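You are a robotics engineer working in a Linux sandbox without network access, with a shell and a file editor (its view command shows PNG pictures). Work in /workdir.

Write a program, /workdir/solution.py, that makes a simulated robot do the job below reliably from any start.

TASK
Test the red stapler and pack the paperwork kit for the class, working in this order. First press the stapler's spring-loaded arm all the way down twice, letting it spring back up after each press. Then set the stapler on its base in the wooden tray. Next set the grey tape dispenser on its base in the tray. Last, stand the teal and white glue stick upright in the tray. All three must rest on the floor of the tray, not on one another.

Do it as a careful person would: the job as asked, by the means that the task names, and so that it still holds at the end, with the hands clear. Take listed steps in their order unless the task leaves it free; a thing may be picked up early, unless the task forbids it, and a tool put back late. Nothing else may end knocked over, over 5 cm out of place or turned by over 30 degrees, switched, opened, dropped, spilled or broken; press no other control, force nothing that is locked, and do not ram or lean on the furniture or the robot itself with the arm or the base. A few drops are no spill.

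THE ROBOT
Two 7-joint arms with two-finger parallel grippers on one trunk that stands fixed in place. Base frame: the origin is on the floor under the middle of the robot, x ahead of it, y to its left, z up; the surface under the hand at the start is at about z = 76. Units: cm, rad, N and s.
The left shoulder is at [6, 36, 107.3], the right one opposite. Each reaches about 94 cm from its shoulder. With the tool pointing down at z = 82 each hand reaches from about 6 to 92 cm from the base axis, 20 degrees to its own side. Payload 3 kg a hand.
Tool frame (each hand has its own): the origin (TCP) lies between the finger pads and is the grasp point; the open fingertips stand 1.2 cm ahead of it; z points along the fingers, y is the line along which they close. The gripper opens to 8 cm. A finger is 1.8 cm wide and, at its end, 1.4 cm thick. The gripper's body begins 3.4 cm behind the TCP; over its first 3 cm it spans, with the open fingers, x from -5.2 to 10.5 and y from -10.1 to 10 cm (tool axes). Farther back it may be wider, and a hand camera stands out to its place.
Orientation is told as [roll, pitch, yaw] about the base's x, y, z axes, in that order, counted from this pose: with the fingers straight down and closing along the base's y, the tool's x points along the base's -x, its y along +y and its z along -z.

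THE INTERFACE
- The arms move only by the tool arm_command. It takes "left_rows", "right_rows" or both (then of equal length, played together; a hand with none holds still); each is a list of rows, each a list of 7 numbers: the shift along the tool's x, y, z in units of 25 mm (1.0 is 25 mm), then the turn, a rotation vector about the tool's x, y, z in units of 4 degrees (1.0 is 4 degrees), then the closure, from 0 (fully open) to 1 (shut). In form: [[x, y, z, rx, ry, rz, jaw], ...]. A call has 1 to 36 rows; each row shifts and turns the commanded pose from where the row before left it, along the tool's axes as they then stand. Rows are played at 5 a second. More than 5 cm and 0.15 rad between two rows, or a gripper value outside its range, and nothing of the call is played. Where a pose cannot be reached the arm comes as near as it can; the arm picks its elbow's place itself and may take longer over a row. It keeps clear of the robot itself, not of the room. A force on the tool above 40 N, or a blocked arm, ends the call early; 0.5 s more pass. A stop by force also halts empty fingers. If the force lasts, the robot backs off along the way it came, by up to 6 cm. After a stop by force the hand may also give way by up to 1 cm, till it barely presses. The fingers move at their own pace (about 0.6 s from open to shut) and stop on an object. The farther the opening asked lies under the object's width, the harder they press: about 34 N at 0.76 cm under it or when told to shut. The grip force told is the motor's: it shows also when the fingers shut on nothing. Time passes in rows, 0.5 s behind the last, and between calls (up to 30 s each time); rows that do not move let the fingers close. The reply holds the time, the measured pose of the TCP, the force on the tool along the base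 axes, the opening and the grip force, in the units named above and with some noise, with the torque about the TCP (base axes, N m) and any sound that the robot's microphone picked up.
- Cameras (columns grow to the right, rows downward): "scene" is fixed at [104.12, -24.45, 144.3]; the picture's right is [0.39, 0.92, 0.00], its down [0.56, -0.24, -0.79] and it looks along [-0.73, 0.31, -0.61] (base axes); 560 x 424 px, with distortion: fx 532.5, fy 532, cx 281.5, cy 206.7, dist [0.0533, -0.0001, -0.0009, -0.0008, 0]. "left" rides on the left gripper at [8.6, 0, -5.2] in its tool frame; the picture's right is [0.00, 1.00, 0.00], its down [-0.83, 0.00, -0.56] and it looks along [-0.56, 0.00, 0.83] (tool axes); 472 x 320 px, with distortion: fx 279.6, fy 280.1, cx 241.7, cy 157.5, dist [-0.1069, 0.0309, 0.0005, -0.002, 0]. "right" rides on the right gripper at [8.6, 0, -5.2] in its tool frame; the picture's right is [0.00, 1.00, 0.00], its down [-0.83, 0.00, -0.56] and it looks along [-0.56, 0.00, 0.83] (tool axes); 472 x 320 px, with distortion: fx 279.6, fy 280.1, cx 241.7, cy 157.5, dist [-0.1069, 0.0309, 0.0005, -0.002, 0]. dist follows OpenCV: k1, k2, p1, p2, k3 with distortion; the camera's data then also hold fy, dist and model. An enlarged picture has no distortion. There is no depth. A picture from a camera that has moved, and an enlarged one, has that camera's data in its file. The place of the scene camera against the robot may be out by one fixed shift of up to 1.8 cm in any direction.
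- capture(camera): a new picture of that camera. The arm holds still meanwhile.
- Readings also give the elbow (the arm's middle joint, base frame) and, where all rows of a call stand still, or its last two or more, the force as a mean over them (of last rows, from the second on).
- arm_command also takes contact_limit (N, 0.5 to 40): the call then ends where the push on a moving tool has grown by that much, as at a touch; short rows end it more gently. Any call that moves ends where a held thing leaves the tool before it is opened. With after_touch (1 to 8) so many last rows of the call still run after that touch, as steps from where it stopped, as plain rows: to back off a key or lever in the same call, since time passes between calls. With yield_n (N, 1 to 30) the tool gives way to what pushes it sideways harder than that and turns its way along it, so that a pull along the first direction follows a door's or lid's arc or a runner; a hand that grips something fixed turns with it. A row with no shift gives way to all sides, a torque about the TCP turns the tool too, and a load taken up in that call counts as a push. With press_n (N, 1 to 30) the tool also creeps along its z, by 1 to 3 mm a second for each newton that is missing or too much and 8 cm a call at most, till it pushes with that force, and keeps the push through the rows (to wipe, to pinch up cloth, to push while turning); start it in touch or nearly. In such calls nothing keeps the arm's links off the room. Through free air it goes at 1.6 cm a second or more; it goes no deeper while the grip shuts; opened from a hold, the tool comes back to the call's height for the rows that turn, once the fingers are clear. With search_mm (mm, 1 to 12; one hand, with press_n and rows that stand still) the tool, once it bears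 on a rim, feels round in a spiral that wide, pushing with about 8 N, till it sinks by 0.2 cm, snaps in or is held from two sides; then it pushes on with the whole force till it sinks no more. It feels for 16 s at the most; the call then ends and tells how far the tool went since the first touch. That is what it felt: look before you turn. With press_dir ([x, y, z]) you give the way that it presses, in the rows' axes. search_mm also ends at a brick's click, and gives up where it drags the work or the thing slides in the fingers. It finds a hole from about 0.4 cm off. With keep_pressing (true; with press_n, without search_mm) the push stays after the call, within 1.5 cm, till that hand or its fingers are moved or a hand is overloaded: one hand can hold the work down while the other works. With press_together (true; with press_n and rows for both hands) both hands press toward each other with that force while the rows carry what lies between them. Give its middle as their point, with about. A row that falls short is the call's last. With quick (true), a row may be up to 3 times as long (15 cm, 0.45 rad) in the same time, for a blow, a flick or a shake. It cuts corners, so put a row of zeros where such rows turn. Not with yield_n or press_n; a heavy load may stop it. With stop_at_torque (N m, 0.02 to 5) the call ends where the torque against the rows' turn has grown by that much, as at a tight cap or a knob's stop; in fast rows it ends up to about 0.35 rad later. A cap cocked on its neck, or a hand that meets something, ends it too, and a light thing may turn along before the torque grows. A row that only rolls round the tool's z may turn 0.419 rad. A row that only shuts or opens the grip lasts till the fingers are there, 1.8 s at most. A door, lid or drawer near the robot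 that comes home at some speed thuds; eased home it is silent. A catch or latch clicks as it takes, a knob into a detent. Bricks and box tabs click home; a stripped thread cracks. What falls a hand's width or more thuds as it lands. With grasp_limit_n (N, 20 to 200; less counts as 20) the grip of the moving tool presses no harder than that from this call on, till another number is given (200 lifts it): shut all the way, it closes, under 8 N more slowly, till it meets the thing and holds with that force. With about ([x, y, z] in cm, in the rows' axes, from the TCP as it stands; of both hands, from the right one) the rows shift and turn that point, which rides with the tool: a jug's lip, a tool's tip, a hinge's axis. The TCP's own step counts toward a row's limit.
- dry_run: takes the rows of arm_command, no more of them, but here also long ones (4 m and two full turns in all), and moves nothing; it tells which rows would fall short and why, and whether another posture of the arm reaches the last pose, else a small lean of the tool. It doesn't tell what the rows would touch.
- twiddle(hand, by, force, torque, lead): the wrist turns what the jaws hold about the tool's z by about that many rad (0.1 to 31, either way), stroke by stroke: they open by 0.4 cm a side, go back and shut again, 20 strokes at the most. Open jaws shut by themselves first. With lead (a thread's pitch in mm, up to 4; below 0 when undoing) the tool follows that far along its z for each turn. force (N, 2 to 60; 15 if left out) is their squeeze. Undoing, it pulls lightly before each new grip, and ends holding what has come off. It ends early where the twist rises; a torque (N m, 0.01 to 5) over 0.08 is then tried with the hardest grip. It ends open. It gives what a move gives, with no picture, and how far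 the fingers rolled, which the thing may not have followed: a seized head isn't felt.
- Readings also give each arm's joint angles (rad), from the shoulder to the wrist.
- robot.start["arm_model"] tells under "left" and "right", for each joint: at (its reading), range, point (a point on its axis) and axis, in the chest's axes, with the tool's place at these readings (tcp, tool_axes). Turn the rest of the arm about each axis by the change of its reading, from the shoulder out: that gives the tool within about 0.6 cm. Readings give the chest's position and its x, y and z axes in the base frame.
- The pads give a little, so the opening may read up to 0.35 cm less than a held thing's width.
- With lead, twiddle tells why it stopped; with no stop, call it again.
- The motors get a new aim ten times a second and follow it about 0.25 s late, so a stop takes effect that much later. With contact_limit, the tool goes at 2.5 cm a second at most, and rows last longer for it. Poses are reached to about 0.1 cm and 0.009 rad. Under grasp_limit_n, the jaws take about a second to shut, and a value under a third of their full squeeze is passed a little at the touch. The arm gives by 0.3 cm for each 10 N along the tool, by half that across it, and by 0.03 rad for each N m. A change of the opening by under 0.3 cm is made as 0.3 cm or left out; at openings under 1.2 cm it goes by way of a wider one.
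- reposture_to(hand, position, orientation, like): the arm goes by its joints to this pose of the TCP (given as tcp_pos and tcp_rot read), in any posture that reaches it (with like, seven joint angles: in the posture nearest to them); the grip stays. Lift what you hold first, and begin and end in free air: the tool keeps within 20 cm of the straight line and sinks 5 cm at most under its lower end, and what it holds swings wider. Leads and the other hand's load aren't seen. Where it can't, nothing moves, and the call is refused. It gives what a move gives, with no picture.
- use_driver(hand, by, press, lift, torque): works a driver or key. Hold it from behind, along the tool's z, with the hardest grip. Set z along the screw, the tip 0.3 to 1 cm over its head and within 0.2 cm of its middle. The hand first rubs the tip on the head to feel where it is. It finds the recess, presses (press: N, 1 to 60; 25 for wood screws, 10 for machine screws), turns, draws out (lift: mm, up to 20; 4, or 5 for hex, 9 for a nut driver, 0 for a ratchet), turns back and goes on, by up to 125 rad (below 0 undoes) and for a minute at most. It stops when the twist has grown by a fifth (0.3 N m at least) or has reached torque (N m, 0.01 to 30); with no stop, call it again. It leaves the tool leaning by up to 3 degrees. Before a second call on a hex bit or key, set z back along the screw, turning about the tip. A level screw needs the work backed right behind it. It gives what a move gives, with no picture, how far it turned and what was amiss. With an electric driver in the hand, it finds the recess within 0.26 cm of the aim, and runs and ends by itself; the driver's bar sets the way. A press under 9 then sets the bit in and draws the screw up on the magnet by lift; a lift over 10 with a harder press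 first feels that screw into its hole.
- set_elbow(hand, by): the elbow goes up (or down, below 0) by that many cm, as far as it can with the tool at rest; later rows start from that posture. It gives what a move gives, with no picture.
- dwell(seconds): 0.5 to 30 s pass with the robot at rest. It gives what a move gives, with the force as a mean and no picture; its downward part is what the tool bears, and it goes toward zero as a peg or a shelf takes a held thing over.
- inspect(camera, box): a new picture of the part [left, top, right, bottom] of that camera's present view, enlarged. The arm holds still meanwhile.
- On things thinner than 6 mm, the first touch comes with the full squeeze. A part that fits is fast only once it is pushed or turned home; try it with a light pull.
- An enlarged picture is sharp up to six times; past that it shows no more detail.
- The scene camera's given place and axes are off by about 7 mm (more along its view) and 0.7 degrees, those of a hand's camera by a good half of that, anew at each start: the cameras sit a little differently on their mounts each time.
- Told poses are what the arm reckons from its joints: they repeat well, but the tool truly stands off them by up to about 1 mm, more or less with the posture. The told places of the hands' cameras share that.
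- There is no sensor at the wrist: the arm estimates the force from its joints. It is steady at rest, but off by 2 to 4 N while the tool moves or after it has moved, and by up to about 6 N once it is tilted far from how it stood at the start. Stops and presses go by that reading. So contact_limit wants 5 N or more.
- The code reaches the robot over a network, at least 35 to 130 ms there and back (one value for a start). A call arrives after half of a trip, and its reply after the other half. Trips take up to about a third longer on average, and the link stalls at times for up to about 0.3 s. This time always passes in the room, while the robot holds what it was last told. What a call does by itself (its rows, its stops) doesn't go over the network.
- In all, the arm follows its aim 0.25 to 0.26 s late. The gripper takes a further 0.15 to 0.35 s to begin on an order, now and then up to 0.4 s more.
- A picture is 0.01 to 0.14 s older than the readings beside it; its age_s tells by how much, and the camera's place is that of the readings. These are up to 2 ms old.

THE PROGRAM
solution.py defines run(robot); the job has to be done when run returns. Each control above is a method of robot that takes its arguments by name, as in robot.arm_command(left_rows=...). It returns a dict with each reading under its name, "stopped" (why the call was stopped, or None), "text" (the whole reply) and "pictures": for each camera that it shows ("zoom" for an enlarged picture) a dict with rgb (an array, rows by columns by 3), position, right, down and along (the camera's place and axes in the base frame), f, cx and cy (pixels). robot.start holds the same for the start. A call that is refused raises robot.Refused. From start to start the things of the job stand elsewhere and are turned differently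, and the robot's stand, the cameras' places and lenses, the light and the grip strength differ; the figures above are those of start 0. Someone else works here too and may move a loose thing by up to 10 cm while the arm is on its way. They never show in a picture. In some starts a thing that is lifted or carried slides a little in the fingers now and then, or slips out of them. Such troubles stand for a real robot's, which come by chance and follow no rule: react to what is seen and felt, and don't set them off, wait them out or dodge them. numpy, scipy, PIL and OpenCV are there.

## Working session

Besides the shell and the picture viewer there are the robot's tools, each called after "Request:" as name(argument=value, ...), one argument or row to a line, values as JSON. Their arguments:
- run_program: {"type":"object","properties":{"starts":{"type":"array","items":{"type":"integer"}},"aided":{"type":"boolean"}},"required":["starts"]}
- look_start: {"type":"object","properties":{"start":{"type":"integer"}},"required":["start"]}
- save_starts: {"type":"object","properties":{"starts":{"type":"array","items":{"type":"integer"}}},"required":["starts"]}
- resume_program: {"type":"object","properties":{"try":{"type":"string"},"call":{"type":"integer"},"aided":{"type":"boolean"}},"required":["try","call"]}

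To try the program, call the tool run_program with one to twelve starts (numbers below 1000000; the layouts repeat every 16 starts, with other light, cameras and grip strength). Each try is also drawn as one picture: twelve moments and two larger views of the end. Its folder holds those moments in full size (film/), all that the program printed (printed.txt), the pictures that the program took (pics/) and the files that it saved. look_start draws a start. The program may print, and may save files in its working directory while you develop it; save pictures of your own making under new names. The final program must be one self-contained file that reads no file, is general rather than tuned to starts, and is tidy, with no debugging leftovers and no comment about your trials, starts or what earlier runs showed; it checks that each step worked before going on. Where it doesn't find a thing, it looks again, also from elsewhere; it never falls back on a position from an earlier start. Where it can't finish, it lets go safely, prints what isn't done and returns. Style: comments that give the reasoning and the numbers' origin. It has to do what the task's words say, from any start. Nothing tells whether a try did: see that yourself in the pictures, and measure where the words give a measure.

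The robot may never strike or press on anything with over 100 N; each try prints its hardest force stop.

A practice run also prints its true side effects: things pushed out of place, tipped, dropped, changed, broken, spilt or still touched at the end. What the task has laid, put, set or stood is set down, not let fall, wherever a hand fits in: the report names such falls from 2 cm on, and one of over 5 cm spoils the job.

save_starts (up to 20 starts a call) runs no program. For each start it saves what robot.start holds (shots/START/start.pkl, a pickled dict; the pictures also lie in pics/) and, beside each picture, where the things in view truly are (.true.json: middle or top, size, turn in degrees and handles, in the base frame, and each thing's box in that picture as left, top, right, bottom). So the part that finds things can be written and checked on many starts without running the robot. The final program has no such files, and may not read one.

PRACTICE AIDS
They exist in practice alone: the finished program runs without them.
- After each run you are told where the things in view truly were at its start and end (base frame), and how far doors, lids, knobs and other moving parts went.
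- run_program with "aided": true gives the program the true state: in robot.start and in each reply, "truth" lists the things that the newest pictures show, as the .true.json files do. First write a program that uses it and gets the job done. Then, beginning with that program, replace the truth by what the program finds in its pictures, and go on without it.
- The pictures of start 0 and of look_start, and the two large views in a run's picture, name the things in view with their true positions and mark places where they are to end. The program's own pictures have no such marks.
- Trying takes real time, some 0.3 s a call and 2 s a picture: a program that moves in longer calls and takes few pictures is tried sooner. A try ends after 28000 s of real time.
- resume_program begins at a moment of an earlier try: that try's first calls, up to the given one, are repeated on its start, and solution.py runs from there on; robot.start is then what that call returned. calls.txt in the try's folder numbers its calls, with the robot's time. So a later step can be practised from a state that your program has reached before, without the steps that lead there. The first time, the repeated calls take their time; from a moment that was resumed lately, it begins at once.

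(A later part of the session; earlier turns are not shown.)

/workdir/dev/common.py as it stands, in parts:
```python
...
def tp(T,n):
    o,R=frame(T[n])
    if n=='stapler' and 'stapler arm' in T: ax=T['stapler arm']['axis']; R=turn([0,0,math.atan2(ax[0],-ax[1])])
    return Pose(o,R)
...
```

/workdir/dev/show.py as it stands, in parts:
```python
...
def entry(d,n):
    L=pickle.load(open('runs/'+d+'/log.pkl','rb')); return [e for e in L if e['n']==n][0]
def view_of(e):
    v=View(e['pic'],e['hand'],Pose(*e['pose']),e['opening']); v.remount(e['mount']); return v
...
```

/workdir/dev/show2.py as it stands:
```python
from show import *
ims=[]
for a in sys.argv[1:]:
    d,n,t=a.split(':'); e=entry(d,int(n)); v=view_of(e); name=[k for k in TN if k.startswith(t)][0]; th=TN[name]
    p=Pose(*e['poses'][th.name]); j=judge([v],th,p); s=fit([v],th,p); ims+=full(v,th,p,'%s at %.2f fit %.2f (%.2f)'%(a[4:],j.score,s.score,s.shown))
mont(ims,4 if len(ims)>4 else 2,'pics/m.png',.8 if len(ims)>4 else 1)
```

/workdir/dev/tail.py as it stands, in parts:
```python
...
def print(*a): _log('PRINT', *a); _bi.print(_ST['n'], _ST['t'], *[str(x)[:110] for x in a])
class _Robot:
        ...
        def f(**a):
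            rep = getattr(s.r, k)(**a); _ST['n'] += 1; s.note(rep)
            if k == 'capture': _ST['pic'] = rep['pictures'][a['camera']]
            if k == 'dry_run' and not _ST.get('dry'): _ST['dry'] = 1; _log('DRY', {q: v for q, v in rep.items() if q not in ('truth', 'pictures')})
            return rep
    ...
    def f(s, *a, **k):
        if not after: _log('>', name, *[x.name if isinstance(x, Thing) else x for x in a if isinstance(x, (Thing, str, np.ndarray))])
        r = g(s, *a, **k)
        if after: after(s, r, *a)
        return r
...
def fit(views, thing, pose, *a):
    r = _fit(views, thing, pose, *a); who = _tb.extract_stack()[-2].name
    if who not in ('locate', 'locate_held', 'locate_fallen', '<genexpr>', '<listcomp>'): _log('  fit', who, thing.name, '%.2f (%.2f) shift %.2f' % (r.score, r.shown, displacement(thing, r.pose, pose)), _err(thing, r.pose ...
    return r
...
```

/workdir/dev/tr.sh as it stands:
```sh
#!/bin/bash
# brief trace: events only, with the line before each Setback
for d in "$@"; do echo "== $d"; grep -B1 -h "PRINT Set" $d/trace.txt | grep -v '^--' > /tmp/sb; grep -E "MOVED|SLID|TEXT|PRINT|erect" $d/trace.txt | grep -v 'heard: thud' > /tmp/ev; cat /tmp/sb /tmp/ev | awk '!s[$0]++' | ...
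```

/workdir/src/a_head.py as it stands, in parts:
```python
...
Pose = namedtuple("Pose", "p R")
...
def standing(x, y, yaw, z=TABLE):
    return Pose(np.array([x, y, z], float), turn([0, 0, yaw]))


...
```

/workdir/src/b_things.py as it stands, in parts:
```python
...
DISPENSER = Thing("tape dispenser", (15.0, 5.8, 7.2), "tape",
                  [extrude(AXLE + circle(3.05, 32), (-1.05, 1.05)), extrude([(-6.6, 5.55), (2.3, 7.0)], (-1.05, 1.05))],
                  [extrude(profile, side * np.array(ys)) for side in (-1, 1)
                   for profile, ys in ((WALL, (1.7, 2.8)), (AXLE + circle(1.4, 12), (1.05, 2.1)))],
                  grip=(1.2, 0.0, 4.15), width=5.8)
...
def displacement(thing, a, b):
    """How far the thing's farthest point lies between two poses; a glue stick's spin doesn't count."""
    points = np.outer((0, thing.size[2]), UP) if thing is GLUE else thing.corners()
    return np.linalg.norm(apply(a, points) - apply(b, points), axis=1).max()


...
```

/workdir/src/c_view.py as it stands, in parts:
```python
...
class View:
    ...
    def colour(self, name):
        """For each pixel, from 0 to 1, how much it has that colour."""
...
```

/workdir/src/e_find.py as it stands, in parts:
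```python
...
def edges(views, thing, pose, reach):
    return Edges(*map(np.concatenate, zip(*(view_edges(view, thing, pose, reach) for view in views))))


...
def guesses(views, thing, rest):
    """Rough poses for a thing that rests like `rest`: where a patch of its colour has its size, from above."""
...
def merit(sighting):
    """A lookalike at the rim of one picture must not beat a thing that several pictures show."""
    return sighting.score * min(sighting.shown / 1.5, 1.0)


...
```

Request:
run_program(
  starts=[132,133,134,135,136,137,138,139,140,141,142,143],
  aided=true,
)

```text
start 132: the program ran to its end; ended at 145 s after 111 calls; force stops 0; side effects: none; picture: runs/022_start132/film.png
truly, at the start (base frame, cm): stapler arm middle [59.4, 35.9, 80.1], turned to -0.0 degrees (shut 0.0, open 9.0); stapler middle [59.3, 35.8, 77.6], turned 23.0 degrees; tray top [51.3, 0.4, 76.6], turned -94.0 degrees; tape dispenser middle [51.9, -29.9, 79.6], turned 89.0 degrees; glue stick middle [66.4, 20.0, 80.8], turned -2.0 degrees; braided zip pull middle [77.4, -15.1, 76.4], turned 8.0 degrees; braided zip pull middle [77.4, -9.9, 76.4], turned -6.0 degrees; flip lid middle [86.8, -9.9, 80.9], turned to -0.0 degrees (shut 0.0, open 140.0); receipt pad middle [79.0, -35.0, 76.4], turned -90.0 degrees; flip lid middle [88.2, -9.8, 80.9], turned to -0.0 degrees (shut 0.0, open 140.0); pale pink bead box middle [86.8, -10.0, 78.4], turned -85.0 degrees; flip lid middle [89.5, -9.6, 80.9], turned to -0.0 degrees (shut 0.0, open 140.0); silver bead box middle [88.2, -10.0, 78.4], turned -87.0 degrees; flip lid middle [90.8, -9.7, 80.9], turned to -0.0 degrees (shut 0.0, open 140.0); peach bead box middle [89.5, -9.8, 78.4], turned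 -85.0 degrees; wooden project tray middle [51.3, 0.4, 77.4], turned -94.0 degrees
truly, at the end (base frame, cm): stapler arm middle [46.4, -2.0, 80.7], turned to -0.0 degrees (shut 0.0, open 9.0); stapler middle [46.4, -1.8, 78.2], turned -94.0 degrees; tray top [51.3, 0.4, 76.6], turned -94.0 degrees; tape dispenser middle [55.1, -2.4, 80.2], turned 86.0 degrees; glue stick middle [50.0, 8.7, 81.4], turned -4.0 degrees
truly, parts that move: stapler arm turns from 0 (shut) to 9 (open) degrees: -0 at the start, -0 to 9 on the way, -0 at the end; flip lid turns from 0 (shut) to 140 (open) degrees: -0 at the start, -0 to -0 on the way, -0 at the end; flip lid turns from 0 (shut) to 140 (open) degrees: -0 at the start, -0 to -0 on the way, -0 at the end; flip lid turns from 0 (shut) to 140 (open) degrees: -0 at the start, -0 to -0 on the way, -0 at the end; flip lid turns from 0 (shut) to 140 (open) degrees: -0 at the start, -0 to -0 on the way, -0 at the end; flip lid turns from 0 (shut) to 140 (open) degrees: -0 at the start, -0 to -0 on the way, -0 at the end
111 145.0 Done: the stapler is tested and the kit is packed.

start 133: the program ran to its end; ended at 145 s after 109 calls; force stops 1, the hardest at 40 N; side effects: none; picture: runs/022_start133/film.png
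truly, at the start (base frame, cm): stapler arm middle [47.8, 28.5, 80.1], turned to -0.0 degrees (shut 0.0, open 9.0); stapler middle [47.9, 28.4, 77.6], turned 133.0 degrees; tray top [50.2, 6.3, 76.6], turned 106.0 degrees; tape dispenser middle [50.2, -19.1, 79.6], turned -108.0 degrees; glue stick middle [65.9, 6.2, 80.8], turned 76.0 degrees; braided zip pull middle [72.4, -10.1, 76.4], turned 8.0 degrees; braided zip pull middle [72.4, -4.9, 76.4], turned -6.0 degrees; wooden project tray middle [50.2, 6.3, 77.4], turned 106.0 degrees; receipt pad middle [74.0, -30.0, 76.4], turned -90.0 degrees; flip lid middle [81.8, -4.9, 80.9], turned to -0.0 degrees (shut 0.0, open 140.0); flip lid middle [83.2, -4.8, 80.9], turned to -0.0 degrees (shut 0.0, open 140.0); pale pink bead box middle [81.8, -5.0, 78.4], turned -85.0 degrees; flip lid middle [84.5, -4.6, 80.9], turned to -0.0 degrees (shut 0.0, open 140.0); silver bead box middle [83.2, -5.0, 78.4], turned -87.0 degrees; flip lid middle [85.8, -4.7, 80.9], turned to -0.0 degrees (shut 0.0, open 140.0)
truly, at the end (base frame, cm): stapler arm middle [54.0, 10.4, 80.7], turned to -0.0 degrees (shut 0.0, open 9.0); stapler middle [54.1, 10.3, 78.2], turned 106.0 degrees; tray top [50.2, 6.3, 76.6], turned 106.0 degrees; tape dispenser middle [45.8, 7.9, 80.2], turned -74.0 degrees; glue stick middle [56.0, -0.5, 81.4], turned 38.0 degrees
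truly, parts that move: stapler arm turns from 0 (shut) to 9 (open) degrees: -0 at the start, -0 to 9 on the way, -0 at the end; flip lid turns from 0 (shut) to 140 (open) degrees: -0 at the start, -0 to -0 on the way, -0 at the end; flip lid turns from 0 (shut) to 140 (open) degrees: -0 at the start, -0 to -0 on the way, -0 at the end; flip lid turns from 0 (shut) to 140 (open) degrees: -0 at the start, -0 to -0 on the way, -0 at the end; flip lid turns from 0 (shut) to 140 (open) degrees: -0 at the start, -0 to -0 on the way, -0 at the end; purple lighter key slides from 0 (shut) to 5 (open) mm: -0 at the start, -0 to -0 on the way, -0 at the end
109 145.2 Done: the stapler is tested and the kit is packed.

start 134: the program ran to its end; ended at 150 s after 112 calls; force stops 0; side effects: none; picture: runs/022_start134/film.png
truly, at the start (base frame, cm): stapler arm middle [57.0, 32.3, 80.1], turned to -0.0 degrees (shut 0.0, open 9.0); stapler middle [56.9, 32.4, 77.6], turned -31.0 degrees; tray top [55.0, -1.9, 76.6], turned 154.0 degrees; tape dispenser middle [51.1, -32.4, 79.6], turned -163.0 degrees; glue stick middle [76.8, 3.1, 80.8], turned 106.0 degrees; bead jar lid middle [74.0, 55.0, 84.4], turned -90.0 degrees; pattern handout middle [87.8, 35.4, 76.0], its own corners [[74.1, 47.3, 76.0], [72.0, 26.4, 76.0], [101.6, 23.6, 76.5], [103.6, 44.5, 76.0]], 100% lying open; pattern handout middle [89.5, 22.7, 76.0], its own corners [[73.8, 31.9, 76.0], [75.6, 11.0, 76.3], [105.2, 13.4, 76.0], [103.4, 34.3, 76.0]], 100% lying open; bead jar middle [74.0, 55.0, 80.4], turned -90.0 degrees; wooden project tray middle [55.0, -1.9, 77.4], turned 154.0 degrees; braided zip pull middle [77.4, -15.1, 76.4], turned 8.0 degrees; braided zip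 pull middle [77.4, -9.9, 76.4], turned -6.0 degrees; receipt pad middle [79.0, -35.0, 76.4], turned -90.0 degrees
truly, at the end (base frame, cm): stapler arm middle [59.7, 1.1, 80.7], turned to -0.0 degrees (shut 0.0, open 9.0); stapler middle [59.6, 1.2, 78.2], turned -24.0 degrees; tray top [55.0, -1.9, 76.6], turned 154.0 degrees; tape dispenser middle [56.1, -6.8, 80.2], turned -26.0 degrees; glue stick middle [49.7, 5.3, 81.4], turned 113.0 degrees
truly, parts that move: stapler arm turns from 0 (shut) to 9 (open) degrees: -0 at the start, -0 to 9 on the way, -0 at the end; flip lid turns from 0 (shut) to 140 (open) degrees: -0 at the start, -0 to -0 on the way, -0 at the end; flip lid turns from 0 (shut) to 140 (open) degrees: -0 at the start, -0 to -0 on the way, -0 at the end; flip lid turns from 0 (shut) to 140 (open) degrees: -0 at the start, -0 to -0 on the way, -0 at the end; flip lid turns from 0 (shut) to 140 (open) degrees: -0 at the start, -0 to -0 on the way, -0 at the end; flip lid turns from 0 (shut) to 140 (open) degrees: -0 at the start, -0 to -0 on the way, -0 at the end
112 150.0 Done: the stapler is tested and the kit is packed.

start 135: the program ran to its end; ended at 174 s after 140 calls; force stops 0; side effects: none; picture: runs/022_start135/film.png
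truly, at the start (base frame, cm): stapler arm middle [53.5, 29.8, 80.1], turned to -0.0 degrees (shut 0.0, open 9.0); stapler middle [53.4, 29.9, 77.6], turned -62.0 degrees; tray top [53.7, 4.0, 76.6], turned 25.0 degrees; tape dispenser middle [44.9, -43.6, 79.7], turned -124.0 degrees; glue stick middle [61.7, -21.0, 80.8], turned 76.0 degrees; braided zip pull middle [72.4, -20.1, 76.4], turned 8.0 degrees; braided zip pull middle [72.4, -14.9, 76.4], turned -6.0 degrees; bead jar lid middle [69.0, 50.0, 84.4], turned -90.0 degrees; wooden project tray middle [53.7, 4.0, 77.4], turned 25.0 degrees; flip lid middle [81.8, -14.9, 80.9], turned to -0.0 degrees (shut 0.0, open 140.0); flip lid middle [83.2, -14.8, 80.9], turned to -0.0 degrees (shut 0.0, open 140.0); flip lid middle [84.5, -14.6, 80.9], turned to -0.0 degrees (shut 0.0, open 140.0); pale pink bead box middle [81.8, -15.0, 78.4], turned -85.0 degrees; bead jar middle [69.0, 50.0, 80.4], turned -90.0 degrees; flip lid middle [85.8, -14.7, 80.9], turned to -0.0 degrees (shut 0.0, open 140.0); silver bead box middle [83.2, -15.0, 78.4], turned -87.0 degrees
truly, at the end (base frame, cm): stapler arm middle [54.1, 9.4, 80.7], turned to -0.0 degrees (shut 0.0, open 9.0); stapler middle [54.2, 9.5, 78.2], turned -155.0 degrees; tray top [53.7, 4.0, 76.6], turned 25.0 degrees; tape dispenser middle [58.1, 1.9, 80.2], turned -154.0 degrees; glue stick middle [48.1, -3.0, 81.4], turned 19.0 degrees; bead jar lid middle [69.0, 50.0, 84.4], turned -90.0 degrees; bead jar lid middle [69.0, 59.0, 84.4], turned -90.0 degrees; bead jar middle [69.0, 50.0, 80.4], turned -90.0 degrees; bead jar middle [69.0, 59.0, 80.4], turned -90.0 degrees; bead dish middle [71.5, 70.0, 77.9], turned 0.0 degrees; receipt pad middle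 [74.0, -40.0, 76.4], turned -90.0 degrees
truly, parts that move: stapler arm turns from 0 (shut) to 9 (open) degrees: -0 at the start, -0 to 9 on the way, -0 at the end; flip lid turns from 0 (shut) to 140 (open) degrees: -0 at the start, -0 to -0 on the way, -0 at the end; flip lid turns from 0 (shut) to 140 (open) degrees: -0 at the start, -0 to -0 on the way, -0 at the end; flip lid turns from 0 (shut) to 140 (open) degrees: -0 at the start, -0 to -0 on the way, -0 at the end; flip lid turns from 0 (shut) to 140 (open) degrees: -0 at the start, -0 to -0 on the way, -0 at the end; flip lid turns from 0 (shut) to 140 (open) degrees: -0 at the start, -0 to -0 on the way, -0 at the end
16 22.6 Setback: the stapler is not where it was
140 174.2 Done: the stapler is tested and the kit is packed.

start 136: the program ran to its end; ended at 189 s after 140 calls; force stops 0; side effects: none; picture: runs/022_start136/film.png
truly, at the start (base frame, cm): stapler arm middle [50.9, 32.5, 80.1], turned to -0.0 degrees (shut 0.0, open 9.0); stapler middle [50.9, 32.4, 77.6], turned 77.0 degrees; tray top [59.0, 5.0, 76.6], turned 90.0 degrees; tape dispenser middle [53.6, -23.0, 79.6], turned 103.0 degrees; glue stick middle [82.8, 1.5, 80.8], turned -75.0 degrees; braided zip pull middle [77.4, -10.1, 76.4], turned 8.0 degrees; braided zip pull middle [77.4, -4.9, 76.4], turned -6.0 degrees; receipt pad middle [79.0, -30.0, 76.4], turned -90.0 degrees; wooden project tray middle [59.0, 5.0, 77.4], turned 90.0 degrees; flip lid middle [86.8, -4.9, 80.9], turned to -0.0 degrees (shut 0.0, open 140.0); flip lid middle [88.2, -4.8, 80.9], turned to -0.0 degrees (shut 0.0, open 140.0); pale pink bead box middle [86.8, -5.0, 78.4], turned -85.0 degrees; flip lid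 middle [89.5, -4.6, 80.9], turned to -0.0 degrees (shut 0.0, open 140.0); silver bead box middle [88.2, -5.0, 78.4], turned -87.0 degrees; flip lid middle [90.8, -4.7, 80.9], turned to -0.0 degrees (shut 0.0, open 140.0); peach bead box middle [89.5, -4.8, 78.4], turned -85.0 degrees
truly, at the end (base frame, cm): stapler arm middle [64.0, 2.5, 80.7], turned to -0.0 degrees (shut 0.0, open 9.0); stapler middle [64.0, 2.4, 78.2], turned 90.0 degrees; tray top [59.0, 5.0, 76.6], turned 90.0 degrees; tape dispenser middle [55.0, 2.3, 80.2], turned 90.0 degrees; glue stick middle [59.1, 13.5, 81.4], turned -158.0 degrees
truly, parts that move: stapler arm turns from 0 (shut) to 9 (open) degrees: -0 at the start, -0 to 9 on the way, -0 at the end; flip lid turns from 0 (shut) to 140 (open) degrees: -0 at the start, -0 to -0 on the way, -0 at the end; flip lid turns from 0 (shut) to 140 (open) degrees: -0 at the start, -0 to -0 on the way, -0 at the end; flip lid turns from 0 (shut) to 140 (open) degrees: -0 at the start, -0 to -0 on the way, -0 at the end; flip lid turns from 0 (shut) to 140 (open) degrees: -0 at the start, -0 to -0 on the way, -0 at the end; flip lid turns from 0 (shut) to 140 (open) degrees: -0 at the start, -0 to -0 on the way, -0 at the end
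60 81.1 Setback: the tape dispenser is not where it was
140 189.1 Done: the stapler is tested and the kit is packed.

start 137: the program ran to its end; ended at 138 s after 109 calls; force stops 0; side effects: none; picture: runs/022_start137/film.png
truly, at the start (base frame, cm): stapler arm middle [54.6, 26.8, 80.1], turned to -0.0 degrees (shut 0.0, open 9.0); stapler middle [54.5, 26.9, 77.6], turned -66.0 degrees; tray top [59.6, 3.1, 76.6], turned -93.0 degrees; tape dispenser middle [55.2, -35.4, 79.6], turned -140.0 degrees; glue stick middle [69.0, 18.8, 80.8], turned 103.0 degrees; wooden project tray middle [59.6, 3.1, 77.4], turned -93.0 degrees; braided zip pull middle [77.4, -9.9, 76.4], turned -6.0 degrees; braided zip pull middle [77.4, -15.1, 76.4], turned 8.0 degrees; flip lid middle [86.8, -9.9, 80.9], turned to -0.0 degrees (shut 0.0, open 140.0); flip lid middle [88.2, -9.8, 80.9], turned to -0.0 degrees (shut 0.0, open 140.0); pale pink bead box middle [86.8, -10.0, 78.4], turned -85.0 degrees; flip lid middle [89.5, -9.6, 80.9], turned to -0.0 degrees (shut 0.0, open 140.0); silver bead box middle [88.2, -10.0, 78.4], turned -87.0 degrees; flip lid middle [90.8, -9.7, 80.9], turned to -0.0 degrees (shut 0.0, open 140.0); peach bead box middle [89.5, -9.8, 78.4], turned -85.0 degrees; pale pink bead box middle [90.9, -9.8, 78.4], turned -86.0 degrees
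truly, at the end (base frame, cm): stapler arm middle [54.8, 0.6, 80.7], turned to -0.0 degrees (shut 0.0, open 9.0); stapler middle [54.8, 0.7, 78.2], turned -92.0 degrees; tray top [59.6, 3.1, 76.6], turned -93.0 degrees; tape dispenser middle [63.3, 0.4, 80.2], turned -92.0 degrees; glue stick middle [57.9, 11.4, 81.4], turned 98.0 degrees
truly, parts that move: stapler arm turns from 0 (shut) to 9 (open) degrees: -0 at the start, -0 to 9 on the way, -0 at the end; flip lid turns from 0 (shut) to 140 (open) degrees: -0 at the start, -0 to -0 on the way, -0 at the end; flip lid turns from 0 (shut) to 140 (open) degrees: -0 at the start, -0 to -0 on the way, -0 at the end; flip lid turns from 0 (shut) to 140 (open) degrees: -0 at the start, -0 to -0 on the way, -0 at the end; flip lid turns from 0 (shut) to 140 (open) degrees: -0 at the start, -0 to -0 on the way, -0 at the end
109 138.2 Done: the stapler is tested and the kit is packed.

start 138: the program ran to its end; ended at 141 s after 110 calls; force stops 0; side effects: none; picture: runs/022_start138/film.png
truly, at the start (base frame, cm): stapler arm middle [46.0, 39.7, 80.1], turned to -0.0 degrees (shut 0.0, open 9.0); stapler middle [46.1, 39.7, 77.6], turned 173.0 degrees; tray top [53.4, 19.7, 76.6], turned 5.0 degrees; tape dispenser middle [54.1, -25.7, 79.6], turned 73.0 degrees; glue stick middle [67.0, 1.1, 80.8], turned 128.0 degrees; bead jar lid middle [69.0, 60.0, 84.4], turned -90.0 degrees; bead jar middle [69.0, 60.0, 80.4], turned -90.0 degrees; bead jar lid middle [69.0, 69.0, 84.4], turned -90.0 degrees; wooden project tray middle [53.4, 19.7, 77.4], turned 5.0 degrees; bead jar middle [69.0, 69.0, 80.4], turned -90.0 degrees; braided zip pull middle [72.4, -4.9, 76.4], turned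 -6.0 degrees; braided zip pull middle [72.4, -10.1, 76.4], turned 8.0 degrees
truly, at the end (base frame, cm): stapler arm middle [50.2, 24.4, 80.7], turned to -0.0 degrees (shut 0.0, open 9.0); stapler middle [50.3, 24.4, 78.2], turned -175.0 degrees; tape dispenser middle [51.1, 15.7, 80.2], turned 5.0 degrees; glue stick middle [61.7, 20.5, 81.4], turned 167.0 degrees; bead jar middle [69.0, 60.0, 80.4], turned -90.0 degrees; wooden project tray middle [53.4, 19.7, 77.4], turned 5.0 degrees
truly, parts that move: stapler arm turns from 0 (shut) to 9 (open) degrees: -0 at the start, -0 to 9 on the way, -0 at the end; flip lid turns from 0 (shut) to 140 (open) degrees: -0 at the start, -0 to -0 on the way, -0 at the end; flip lid turns from 0 (shut) to 140 (open) degrees: -0 at the start, -0 to -0 on the way, -0 at the end; flip lid turns from 0 (shut) to 140 (open) degrees: -0 at the start, -0 to -0 on the way, -0 at the end; flip lid turns from 0 (shut) to 140 (open) degrees: -0 at the start, -0 to -0 on the way, -0 at the end; flip lid turns from 0 (shut) to 140 (open) degrees: -0 at the start, -0 to -0 on the way, -0 at the end
110 140.8 Done: the stapler is tested and the kit is packed.

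start 139: the program ran to its end; ended at 158 s after 108 calls; force stops 0; side effects: none; picture: runs/022_start139/film.png
truly, at the start (base frame, cm): stapler arm middle [67.8, 38.8, 80.1], turned to -0.0 degrees (shut 0.0, open 9.0); stapler middle [67.8, 38.9, 77.6], turned -98.0 degrees; tray top [56.0, 6.4, 76.6], turned 62.0 degrees; tape dispenser middle [50.5, -22.6, 79.6], turned 59.0 degrees; glue stick middle [75.1, 4.6, 80.8], turned -172.0 degrees; wooden project tray middle [56.0, 6.4, 77.4], turned 62.0 degrees; bead jar lid middle [74.0, 60.0, 84.4], turned -90.0 degrees; bead jar middle [74.0, 60.0, 80.4], turned -90.0 degrees; bead jar lid middle [74.0, 69.0, 84.4], turned -90.0 degrees
truly, at the end (base frame, cm): stapler arm middle [50.4, 6.2, 80.7], turned to -0.0 degrees (shut 0.0, open 9.0); stapler middle [50.4, 6.3, 78.2], turned -118.0 degrees; tray top [56.0, 6.4, 76.6], turned 62.0 degrees; tape dispenser middle [58.1, 2.3, 80.2], turned 62.0 degrees; glue stick middle [58.0, 14.4, 81.4], turned 160.0 degrees; bead jar lid middle [74.0, 60.0, 84.4], turned -90.0 degrees; bead jar lid middle [74.0, 69.0, 84.4], turned -90.0 degrees; bead jar middle [74.0, 60.0, 80.4], turned -90.0 degrees; bead jar middle [74.0, 69.0, 80.4], turned -90.0 degrees
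truly, parts that move: stapler arm turns from 0 (shut) to 9 (open) degrees: -0 at the start, -0 to 9 on the way, -0 at the end; flip lid turns from 0 (shut) to 140 (open) degrees: -0 at the start, -0 to -0 on the way, -0 at the end; flip lid turns from 0 (shut) to 140 (open) degrees: -0 at the start, -0 to -0 on the way, -0 at the end; flip lid turns from 0 (shut) to 140 (open) degrees: -0 at the start, -0 to -0 on the way, -0 at the end; flip lid turns from 0 (shut) to 140 (open) degrees: -0 at the start, -0 to -0 on the way, -0 at the end; flip lid turns from 0 (shut) to 140 (open) degrees: -0 at the start, -0 to -0 on the way, -0 at the end
108 158.3 Done: the stapler is tested and the kit is packed.

start 140: the program ran to its end; ended at 306 s after 260 calls; force stops 0; side effects: none; picture: runs/022_start140/film.png
truly, at the start (base frame, cm): stapler arm middle [55.4, 24.3, 80.1], turned to -0.0 degrees (shut 0.0, open 9.0); stapler middle [55.3, 24.3, 77.6], turned -6.0 degrees; tray top [50.9, 4.3, 76.6], turned -97.0 degrees; tape dispenser middle [57.4, -31.8, 79.6], turned 179.0 degrees; glue stick middle [70.7, 13.0, 80.8], turned 62.0 degrees; wooden project tray middle [50.9, 4.3, 77.4], turned -97.0 degrees; braided zip pull middle [72.4, -10.1, 76.4], turned 8.0 degrees; braided zip pull middle [72.4, -4.9, 76.4], turned -6.0 degrees; receipt pad middle [74.0, -30.0, 76.4], turned -90.0 degrees; flip lid middle [81.8, -4.9, 80.9], turned to -0.0 degrees (shut 0.0, open 140.0); bead jar lid middle [69.0, 60.0, 84.4], turned -90.0 degrees; flip lid middle [83.2, -4.8, 80.9], turned to -0.0 degrees (shut 0.0, open 140.0); pale pink bead box middle [81.8, -5.0, 78.4], turned -85.0 degrees; flip lid middle [84.5, -4.6, 80.9],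 turned to -0.0 degrees (shut 0.0, open 140.0); silver bead box middle [83.2, -5.0, 78.4], turned -87.0 degrees
truly, at the end (base frame, cm): stapler arm middle [45.9, 1.9, 80.7], turned to -0.0 degrees (shut 0.0, open 9.0); stapler middle [45.9, 2.1, 78.2], turned -97.0 degrees; tray top [50.9, 4.3, 76.6], turned -97.0 degrees; tape dispenser middle [54.4, 1.1, 80.2], turned 83.0 degrees; glue stick middle [48.1, 13.0, 81.4], turned 54.0 degrees; bead jar middle [69.0, 60.0, 80.4], turned -90.0 degrees
truly, parts that move: stapler arm turns from 0 (shut) to 9 (open) degrees: -0 at the start, -0 to 9 on the way, -0 at the end; flip lid turns from 0 (shut) to 140 (open) degrees: -0 at the start, -0 to -0 on the way, -0 at the end; flip lid turns from 0 (shut) to 140 (open) degrees: -0 at the start, -0 to -0 on the way, -0 at the end; flip lid turns from 0 (shut) to 140 (open) degrees: -0 at the start, -0 to -0 on the way, -0 at the end; flip lid turns from 0 (shut) to 140 (open) degrees: -0 at the start, -0 to -0 on the way, -0 at the end; flip lid turns from 0 (shut) to 140 (open) degrees: -0 at the start, -0 to -0 on the way, -0 at the end
16 18.9 Setback: the stapler is not where it was
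71 77.9 Setback: stopped in row 6 (left hand): the held thing left the tool; the commanded pose is now the measured on
120 132.3 Setback: the tape dispenser is not where it was
154 172.1 Setback: stopped in row 6 (right hand): the held thing left the tool; the commanded pose is now the measured o
182 206.4 Setback: the tape dispenser is not where it was
260 305.7 Done: the stapler is tested and the kit is packed.

start 141: the program ran to its end; ended at 176 s after 136 calls; force stops 0; side effects: none; picture: runs/022_start141/film.png
truly, at the start (base frame, cm): stapler arm middle [55.0, 31.0, 80.1], turned to -0.0 degrees (shut 0.0, open 9.0); stapler middle [54.9, 31.0, 77.6], turned -13.0 degrees; tray top [53.2, 12.0, 76.6], turned 9.0 degrees; tape dispenser middle [60.7, -17.1, 79.6], turned -174.0 degrees; glue stick middle [81.3, -2.2, 80.8], turned -29.0 degrees; wooden project tray middle [53.2, 12.0, 77.4], turned 9.0 degrees; bead jar lid middle [74.0, 55.0, 84.4], turned -90.0 degrees; braided zip pull middle [77.4, -9.9, 76.4], turned -6.0 degrees; braided zip pull middle [77.4, -15.1, 76.4], turned 8.0 degrees; bead jar middle [74.0, 55.0, 80.4], turned -90.0 degrees; bead jar lid middle [74.0, 64.0, 84.4], turned -90.0 degrees; bead jar middle [74.0, 64.0, 80.4], turned -90.0 degrees; flip lid middle [86.8, -9.9, 80.9], turned to -0.0 degrees (shut 0.0, open 140.0)
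truly, at the end (base frame, cm): stapler arm middle [50.0, 16.5, 80.7], turned to -0.0 degrees (shut 0.0, open 9.0); stapler middle [49.8, 16.5, 78.2], turned 8.0 degrees; tray top [53.2, 12.0, 76.6], turned 9.0 degrees; tape dispenser middle [51.4, 7.8, 80.2], turned -171.0 degrees; glue stick middle [62.1, 9.4, 81.4], turned -52.0 degrees; bead jar lid middle [74.0, 55.0, 84.4], turned -90.0 degrees; bead jar middle [74.0, 55.0, 80.4], turned -90.0 degrees; bead jar middle [74.0, 64.0, 80.4], turned -90.0 degrees
truly, parts that move: stapler arm turns from 0 (shut) to 9 (open) degrees: -0 at the start, -0 to 9 on the way, -0 at the end; flip lid turns from 0 (shut) to 140 (open) degrees: -0 at the start, -0 to -0 on the way, -0 at the end; flip lid turns from 0 (shut) to 140 (open) degrees: -0 at the start, -0 to -0 on the way, -0 at the end; flip lid turns from 0 (shut) to 140 (open) degrees: -0 at the start, -0 to -0 on the way, -0 at the end; flip lid turns from 0 (shut) to 140 (open) degrees: -0 at the start, -0 to -0 on the way, -0 at the end; flip lid turns from 0 (shut) to 140 (open) degrees: -0 at the start, -0 to -0 on the way, -0 at the end
58 75.2 Setback: the tape dispenser is not where it was
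136 175.9 Done: the stapler is tested and the kit is packed.

start 142: the program ran to its end; ended at 145 s after 112 calls; force stops 0; side effects: none; picture: runs/022_start142/film.png
truly, at the start (base frame, cm): stapler arm middle [49.5, 30.7, 80.1], turned to -0.0 degrees (shut 0.0, open 9.0); stapler middle [49.6, 30.7, 77.6], turned 162.0 degrees; tray top [53.7, 7.2, 76.6], turned -177.0 degrees; tape dispenser middle [62.6, -28.4, 79.6], turned -94.0 degrees; glue stick middle [84.5, 3.9, 80.8], turned -142.0 degrees; bead jar lid middle [74.0, 55.0, 84.4], turned -90.0 degrees; bead jar middle [74.0, 55.0, 80.4], turned -90.0 degrees; bead jar lid middle [74.0, 64.0, 84.4], turned -90.0 degrees; braided zip pull middle [77.4, -15.1, 76.4], turned 8.0 degrees; braided zip pull middle [77.4, -9.9, 76.4], turned -6.0 degrees; wooden project tray middle [53.7, 7.2, 77.4], turned -177.0 degrees; bead jar middle [74.0, 64.0, 80.4], turned -90.0 degrees; pattern handout middle [87.8, 35.4, 76.0], its own corners [[74.1, 47.3, 76.0], [72.0, 26.4, 76.0], [101.6, 23.6, 76.5], [103.6, 44.5, 76.0]], 100% lying open; pattern handout middle [89.5, 22.7, 76.0], its own corners [[73.8, 31.9, 76.0], [75.6, 11.0, 76.3], [105.2, 13.4, 76.0], [103.4, 34.3, 76.0]], 100% lying open; receipt pad middle [79.0, -35.0, 76.4], turned -90.0 degrees; flip lid middle [86.8, -9.9, 80.9], turned to -0.0 degrees (shut 0.0, open 140.0)
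truly, at the end (base frame, cm): stapler arm middle [56.2, 12.2, 80.7], turned to -0.0 degrees (shut 0.0, open 9.0); stapler middle [56.3, 12.2, 78.2], turned -177.0 degrees; tray top [53.7, 7.2, 76.6], turned -178.0 degrees; tape dispenser middle [57.0, 3.5, 80.2], turned -178.0 degrees; glue stick middle [45.2, 10.7, 81.4], turned -110.0 degrees; bead jar lid middle [74.0, 55.0, 84.4], turned -90.0 degrees; bead jar lid middle [74.0, 64.0, 84.4], turned -90.0 degrees; bead jar middle [74.0, 55.0, 80.4], turned -90.0 degrees; bead jar middle [74.0, 64.0, 80.4], turned -90.0 degrees
truly, parts that move: stapler arm turns from 0 (shut) to 9 (open) degrees: -0 at the start, -0 to 9 on the way, -0 at the end; flip lid turns from 0 (shut) to 140 (open) degrees: -0 at the start, -0 to -0 on the way, -0 at the end; flip lid turns from 0 (shut) to 140 (open) degrees: -0 at the start, -0 to -0 on the way, -0 at the end; flip lid turns from 0 (shut) to 140 (open) degrees: -0 at the start, -0 to -0 on the way, -0 at the end; flip lid turns from 0 (shut) to 140 (open) degrees: -0 at the start, -0 to -0 on the way, -0 at the end; flip lid turns from 0 (shut) to 140 (open) degrees: -0 at the start, -0 to -0 on the way, -0 at the end
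112 144.7 Done: the stapler is tested and the kit is packed.

start 143: the program ran to its end; ended at 143 s after 110 calls; force stops 0; side effects: none; picture: runs/022_start143/film.png
truly, at the start (base frame, cm): stapler arm middle [58.8, 25.9, 80.1], turned to -0.0 degrees (shut 0.0, open 9.0); stapler middle [58.7, 25.9, 77.6], turned 6.0 degrees; tray top [58.8, 2.5, 76.6], turned -105.0 degrees; tape dispenser middle [51.2, -29.8, 79.6], turned 59.0 degrees; glue stick middle [65.2, -19.5, 80.8], turned 11.0 degrees; wooden project tray middle [58.8, 2.5, 77.4], turned -105.0 degrees; braided zip pull middle [77.4, -20.1, 76.4], turned 8.0 degrees; braided zip pull middle [77.4, -14.9, 76.4], turned -6.0 degrees; receipt pad middle [79.0, -40.0, 76.4], turned -90.0 degrees; flip lid middle [86.8, -14.9, 80.9], turned to -0.0 degrees (shut 0.0, open 140.0); bead jar lid middle [74.0, 50.0, 84.4], turned -90.0 degrees; flip lid middle [88.2, -14.8, 80.9], turned to -0.0 degrees (shut 0.0, open 140.0); pale pink bead box middle [86.8, -15.0, 78.4], turned -85.0 degrees; flip lid middle [89.5, -14.6, 80.9], turned to -0.0 degrees (shut 0.0, open 140.0); silver bead box middle [88.2, -15.0, 78.4], turned -87.0 degrees; bead jar middle [74.0, 50.0, 80.4], turned -90.0 degrees
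truly, at the end (base frame, cm): stapler arm middle [54.7, 6.0, 80.7], turned to -0.0 degrees (shut 0.0, open 9.0); stapler middle [54.7, 6.1, 78.2], turned -104.0 degrees; tray top [58.8, 2.5, 76.6], turned -104.0 degrees; tape dispenser middle [63.1, 4.3, 80.2], turned 76.0 degrees; glue stick middle [54.9, -5.1, 81.4], turned -2.0 degrees
truly, parts that move: stapler arm turns from 0 (shut) to 9 (open) degrees: -0 at the start, -0 to 9 on the way, -0 at the end; flip lid turns from 0 (shut) to 140 (open) degrees: -0 at the start, -0 to -0 on the way, -0 at the end; flip lid turns from 0 (shut) to 140 (open) degrees: -0 at the start, -0 to -0 on the way, -0 at the end; flip lid turns from 0 (shut) to 140 (open) degrees: -0 at the start, -0 to -0 on the way, -0 at the end; flip lid turns from 0 (shut) to 140 (open) degrees: -0 at the start, -0 to -0 on the way, -0 at the end; flip lid turns from 0 (shut) to 140 (open) degrees: -0 at the start, -0 to -0 on the way, -0 at the end
110 142.7 Done: the stapler is tested and the kit is packed.
```

```bash
cd /workdir && grep -B4 -A3 "passed its limit" runs/022_start133/trace.txt | cut -c1-170; bash dev/tr.sh runs/022_start1{35,36,40,41} | cut -c1-140; for d in runs/02[12]_*; do echo -n "$(basename $d | cut -c10-):$(grep -c 'HINGE 9' $d/trace.txt)/$(grep -c HINGE $d/trace.txt) "; done; echo; grep -h " pressed " runs/02[12]_*/trace.txt | awk '{gsub(/[\[\],]/,""); printf "%.2f/%s ", $4, $7}'
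```

```text
68 88.0   fit check_tray tray 0.00 (0.00) shift 0.00 err [-0.1   0.04  0.  ] -0
70 89.8   fit check_tray tray 0.98 (0.11) shift 0.54 err [0.23 0.27 0.  ] -1
72 91.8   fit check_tray tray 1.00 (0.04) shift 0.46 err [0.16 0.11 0.  ] 1
72 91.8 > set_down [46.04  6.75 80.7   1.84 -0.  ]
73 96.2 TEXT stopped in row 18 (right hand): the force on the tool passed its limit at 40 N (the readings are from after the stop); the commanded pose is now the measured
73 96.2 feel True dz [ 0.06 -0.09  0.68] [1.6, -0.3, -6.1]
73 96.2 > let_go
77 99.9   fit confirm tape dispenser 0.88 (0.94) shift 0.14 err [-0.02  0.   -0.  ] 0
== runs/022_start135
14 20.9 MOVED stapler [53.4, 29.9, 77.6] -62.0 -> [46.3, 31.6, 77.6] -77.0 tilt 0
16 22.6   fit confirm stapler 0.00 (0.33) shift 0.00 err [ 7.07 -1.6  -0.  ] 15
16 22.6 PRINT Setback: the stapler is not where it was
140 174.2 PRINT Done: the stapler is tested and the kit is packed.
== runs/022_start136
59 81.1 MOVED tape dispenser [53.6, -23.0, 79.6] 103.0 -> [52.4, -31.5, 79.6] 104.0 tilt 0
60 81.1   fit confirm tape dispenser -0.00 (1.00) shift 0.00 err [1.32 9.42 0.  ] -2
60 81.1 PRINT Setback: the tape dispenser is not where it was
60 81.1 MOVED tape dispenser [52.4, -31.5, 79.6] 104.0 -> [52.3, -32.5, 79.6] 105.0 tilt 0
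140 189.1 PRINT Done: the stapler is tested and the kit is packed.
== runs/022_start140
14 17.4 MOVED stapler [55.3, 24.3, 77.6] -6.0 -> [55.1, 24.9, 77.6] -5.0 tilt 0
15 18.9 MOVED stapler [55.1, 24.9, 77.6] -5.0 -> [53.2, 31.1, 77.6] 21.0 tilt 0
16 18.9   fit confirm stapler 0.00 (0.34) shift 0.00 err [ 2.07 -6.93  0.  ] -27
16 18.9 PRINT Setback: the stapler is not where it was
71 77.9 TEXT stopped in row 6 (left hand): the held thing left the tool; the commanded pose is now the measured one
71 77.9 PRINT Setback: stopped in row 6 (left hand): the held thing left the tool; the commanded pose is now the measured one
71 77.9 SLID stapler [-0.15  2.36  6.84] tilt 0 [76.0, 79.2] 0.0
120 132.3   fit confirm tape dispenser 0.37 (0.94) shift 0.46 err [-0.4   0.02  0.  ] -1
120 132.3 PRINT Setback: the tape dispenser is not where it was
154 172.1 TEXT stopped in row 6 (right hand): the held thing left the tool; the commanded pose is now the measured one
154 172.1 PRINT Setback: stopped in row 6 (right hand): the held thing left the tool; the commanded pose is now the measured one
154 172.1 SLID tape dispenser [2.67 2.87 4.93] tilt 0 [76.0, 83.2] 0.0
182 206.4   fit confirm tape dispenser 0.33 (1.00) shift 0.05 err [-0.44  0.17  0.  ] -0
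182 206.4 PRINT Setback: the tape dispenser is not where it was
222 251.7 SLID tape dispenser [ 1.14 -0.04  0.67] tilt 4 [79.7, 88.0] 5.8
224 256.1 SLID tape dispenser [1.14 0.   0.62] tilt 0 [76.7, 83.9] 5.8
260 305.7 PRINT Done: the stapler is tested and the kit is packed.
== runs/022_start141
57 75.2 MOVED tape dispenser [60.7, -17.1, 79.6] -174.0 -> [53.7, -23.3, 79.6] -170.0 tilt 0
58 75.2   fit confirm tape dispenser 0.00 (1.00) shift 0.00 err [6.69 6.09 0.  ] -4
58 75.2 PRINT Setback: the tape dispenser is not where it was
136 175.9 PRINT Done: the stapler is tested and the kit is packed.
121:2/4 122:2/4 123:2/4 124:2/4 125:2/4 126:2/4 127:2/4 128:2/7 129:2/4 130:2/4 131:2/4 132:1/2 132:2/4 133:2/4 134:2/4 135:2/4 136:2/4 137:2/4 138:2/4 139:2/4 140:2/4 141:2/4 142:2/6 143:2/4 
-0.07/15.0 -0.08/16.5 -0.05/13.3 -0.04/14.2 -0.03/13.4 -0.03/16.3 -0.04/14.7 -0.01/14.4 -0.04/15.9 -0.03/14.3 -0.01/13.6 -0.02/15.7 -0.06/17.1 -0.05/13.1 -0.07/13.0 -0.10/13.7 -0.03/14.5 0.01/14.6 -0.04/16.7 -0.04/15.6 -0.05/14.9 -0.05/14.7 -0.06/14.6 -0.02/15.0 -0.03/13.3 -0.04/17.5 -0.07/16.8 -0.07/13.9 -0.04/14.3 -0.05/13.3 -0.03/15.6 -0.10/14.9 -0.07/13.0 -0.02/15.1 -0.02/15.1 -0.04/14.4 -0.04/16.7 -0.05/14.9 -0.04/13.8 -0.03/16.3 -0.03/16.6 0.00/14.1 -0.02/14.1 -0.03/17.1 -0.03/11.4 -0.04/17.5 -0.04/12.9 
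```

```bash
cd /workdir && grep -B1 HINGE runs/022_start142/trace.txt | cut -c1-120; grep -E "confirm tape|locate tape" runs/022_start140/trace.txt | cut -c1-130; python3 dev/show2.py 022_start140:120:tape 022_start140:182:tape
```

```text
16 21.8 > push_home left [53.67 29.21 81.65 -0.33 -0.  ]
17 26.1 HINGE 9.0
--
18 27.7 pressed -0.030000000000001137 [1.0, -0.4, 17.1]
19 29.2 HINGE -0.0
--
28 34.9 > push_home left [53.68 29.15 81.65 -0.33 -0.  ]
29 39.2 HINGE 9.0
--
29 39.2 pressed -0.030000000000001137 [1.3, 1.0, 11.4]
30 40.7 HINGE -0.0
--
48 58.2 > set_down [56.22 12.06 80.59  0.05 -0.  ]
49 62.7 HINGE 0.9
--
49 62.7 > let_go
50 63.8 HINGE -0.0
9 8.9   locate tape dispenser 0.64 (2.69) [ 57.35 -31.86  76.  ] tilt 0 up [0. 0. 1.] err [-0.05 -0.06  0.  ] 0
120 132.3   fit confirm tape dispenser 0.37 (0.94) shift 0.46 err [-0.4   0.02  0.  ] -1
130 140.6   locate tape dispenser 0.49 (2.84) [ 57.24 -31.75  76.  ] tilt 0 up [0. 0. 1.] err [-0.16  0.05  0.  ] -1
145 161.1   fit confirm tape dispenser 0.90 (1.00) shift 0.19 err [0.02 0.1  0.  ] -1
147 162.4   fit confirm tape dispenser 0.87 (0.94) shift 0.07 err [0.07 0.07 0.  ] -1
149 165.5   fit confirm tape dispenser 0.91 (0.35) shift 0.05 err [0.06 0.06 0.  ] -0
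165 185.1   locate tape dispenser 0.52 (3.00) [ 56.82 -26.51  76.  ] tilt 0 up [0. 0. 1.] err [-0.28  0.09  0.  ] 1
180 205.3   fit confirm tape dispenser 0.48 (1.00) shift 0.27 err [-0.47  0.14  0.  ] -0
182 206.4   fit confirm tape dispenser 0.33 (1.00) shift 0.05 err [-0.44  0.17  0.  ] -0
194 215.3   locate tape dispenser 0.52 (2.88) [ 56.81 -26.5   76.  ] tilt 0 up [0. 0. 1.] err [-0.29  0.1   0.  ] 0
209 236.1   fit confirm tape dispenser 0.85 (1.00) shift 0.38 err [0.02 0.05 0.  ] -1
211 237.5   fit confirm tape dispenser 0.87 (1.00) shift 0.04 err [0.03 0.02 0.  ] -1
213 240.6   fit confirm tape dispenser 0.87 (0.36) shift 0.12 err [ 0.02 -0.02  0.  ] 0
228 260.1   fit confirm tape dispenser 0.83 (1.00) shift 0.23 err [ 0.06 -0.13 -0.  ] -1
259 300.8   locate tape dispenser 0.64 (3.00) [54.51  0.85 76.6 ] tilt 0 up [0. 0. 1.] err [ 0.11 -0.25 -0.  ] -1
```

View /workdir/pics/m.png

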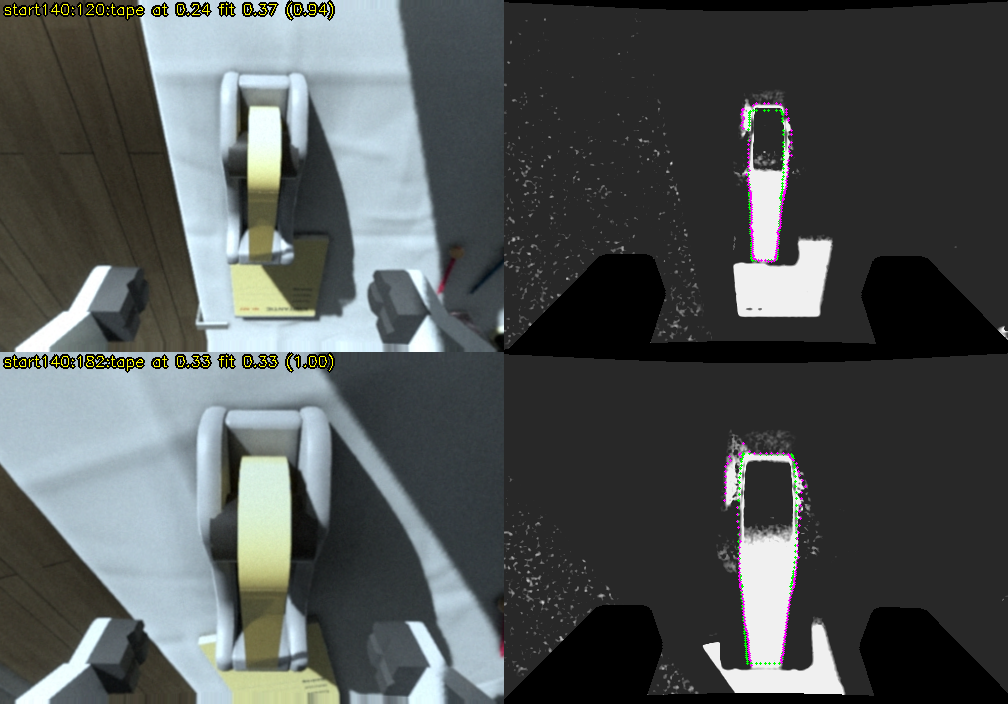

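```bash
cd /workdir && cat > dev/t25.py <<'E'
from show import *
v=view_of(entry('022_start140',182)); w=np.maximum(cv2.blur(v.rgb,(5,5)).max(axis=(0,1)),215); print('white',w)
for y in (107,115,130,150,170,185,200,230,280): print(y,cv2.blur(v.rgb,(5,5))[y,265].round(),v.glare[y,265],v.colour('tape')[y,265].round(2))
print('cloth',v.rgb[40:60,200:220].mean((0,1)),v.rgb[200:220,400:420].mean((0,1)),'wall',v.rgb[80:100,205:215].mean((0,1)))
e=edges([v],DISPENSER,Pose(*entry('022_start140',182)['poses']['tape dispenser']),.8); print(len(e.gap),e.strength.mean(),e.spill.mean(),np.percentile(e.gap,[10,50,90]))
E
python3 dev/t25.py; ls dev; sed -n 1,40p dev/t14.py
```

```text
white [247.12 255.   255.  ]
107 [211. 227. 194.] 0 1.0
115 [216. 239. 225.] 0 0.0
130 [216. 239. 222.] 0 0.0
150 [217. 240. 218.] 0 0.0
170 [217. 239. 207.] 0 0.0
185 [218. 234. 190.] 0 0.71
200 [214. 227. 170.] 0 1.0
230 [158. 156.  99.] 0 1.0
280 [112. 109.  68.] 0 1.0
cloth [159.72 177.12 187.21] [50.92 57.33 59.86] wall [176.93 195.64 209.1 ]
144 0.9366257209512949 0.061132398 [-0.12  0.02  0.18]
clean.py
common.py
d1.py
d2.py
drop.py
geo.py
joint.py
lib0.py
load.py
mont.py
mounts.pkl
proto.py
shape.py
shape2.py
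shape3.py
shapes0.py
show.py
show2.py
t1.py
t10.py
t11.py
t12.py
t13.py
t14.py
t15.py
t16.py
t17.py
t18.py
t19.py
t2.py
t20.py
t21.py
t22.py
t23.py
t24.py
t25.py
t3.py
t4.py
t5.py
t6.py
t7.py
t8.py
t9.py
tail.py
topple.py
tr.sh
truemounts.pkl
# re-run all multi-view sightings offline
from show import *
import time
for d in sys.argv[1:]:
    L=pickle.load(open(d+'/log.pkl','rb')); out=[]
    groups=[L[:6]]; cur=[]
    for e in L[6:]:
        if e['tag']=='look_round': cur.append(e)
        if len(cur)==3 or (cur and e['tag']!='look_round'): groups.append(cur); cur=[]
    mount={e['hand']:e['mount'] for e in L}
    for g in groups[:4]:
        V=[view_of({**e,'mount':mount[e['hand']]}) for e in g]; e=g[-1]
        P={t:Pose(*e['poses'][t.name]) for t in TN.values() if t.name in e['poses']} or {TRAY:tp(e['truth'],'wooden project tray')}
        o=[]
        for n,t in TN.items():
            t0=time.time(); s=locate(V,t,P if len(P)>1 or t is not TRAY else {})
            if s.pose is None: o.append(n[:2]+' none'); continue
            o.append('%s %.2f(%.1f) t%.0f e%.1f'%(n[:2],s.score,s.shown,np.degrees(tilt(s.pose)),np.linalg.norm(apply(s.pose,t.grip or (0,0,0))-apply(tp(e['truth'],n),t.grip or (0,0,0)))))
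        print(d[-7:],e['n'],' | '.join(o))
```

```bash
cd /workdir && cat > dev/t26.py <<'E'
# glare threshold variants: dispenser's true and lookalike scores
from show import *
import glob,os
from multiprocessing import Pool
VAR=(0.96,0.9,0.85)
def setglare(v,k):
    white=np.maximum(cv2.blur(v.rgb,(5,5)).max(axis=(0,1)),215); v.glare=(v.rgb>k*white)[...,:2].all(2).astype(np.uint8)
def one(d):
    L=pickle.load(open(d+'/log.pkl','rb')); mount={e['hand']:e['mount'] for e in L}; n='tape dispenser'; S=[];M=[];F=[]
    if n not in L[5]['truth']: return S,M,F
    groups=[L[:6]]; cur=[]
    for e in L[6:]:
        if e['tag']=='look_round': cur.append(e)
        if len(cur)==3 or (cur and e['tag']!='look_round'): groups.append(cur); cur=[]
    for e in L[6:]:
        if e['tag']=='confirm' and n in e['truth']:
            p=tp(e['truth'],n)
            if np.linalg.norm(p.p[:2]-e['pose'][0][:2])>6 or e['truth'][n]['tilt']>1: continue
            v=view_of(e); r=[]
            for k in VAR: setglare(v,k); r.append(fit([v],DISPENSER,p).score)
            S.append(r)
    for g in groups[:3]:
        V=[view_of({**e,'mount':mount[e['hand']]}) for e in g]; p=tp(g[-1]['truth'],n); r=[];f=[]
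        gs=[q for q in guesses(V,DISPENSER,standing(0,0,0))]
        for k in VAR:
            for v in V: setglare(v,k)
            s=fit(V,DISPENSER,p); r.append(s.score if s.shown>1.5 else np.nan)
            f.append(max([merit(x) for x in (fit(V,DISPENSER,q) for q in gs) if displacement(DISPENSER,x.pose,p)>2.5]+[0]))
        M.append(r);F.append(f)
    return S,M,F
if __name__=='__main__':
    ds=[d for d in sorted(glob.glob('runs/009_*')+glob.glob('runs/010_*')+glob.glob('runs/02[012]*')) if os.path.exists(d+'/log.pkl')]
    R=Pool(2).map(one,ds)
    for i,(nm,q) in enumerate((('single',[0,2,10,50]),('multi',[0,3,10,50]),('false',[50,90,97,100]))):
        A=np.array([x for r in R for x in r[i]]); print(nm,len(A)); print(np.nanpercentile(A,q,axis=0).T)
E
time python3 dev/t26.py
```

```text
single 190
[[0.   0.47 0.73 0.87]
 [0.   0.49 0.71 0.88]
 [0.   0.5  0.71 0.88]]
multi 120
[[0.2  0.43 0.54 0.74]
 [0.16 0.43 0.54 0.74]
 [0.19 0.43 0.54 0.74]]
false 120
[[0.22 0.4  0.47 0.55]
 [0.21 0.39 0.47 0.56]
 [0.21 0.4  0.47 0.56]]
real	1m34.050s
user	3m1.522s
sys	0m0.997s
```

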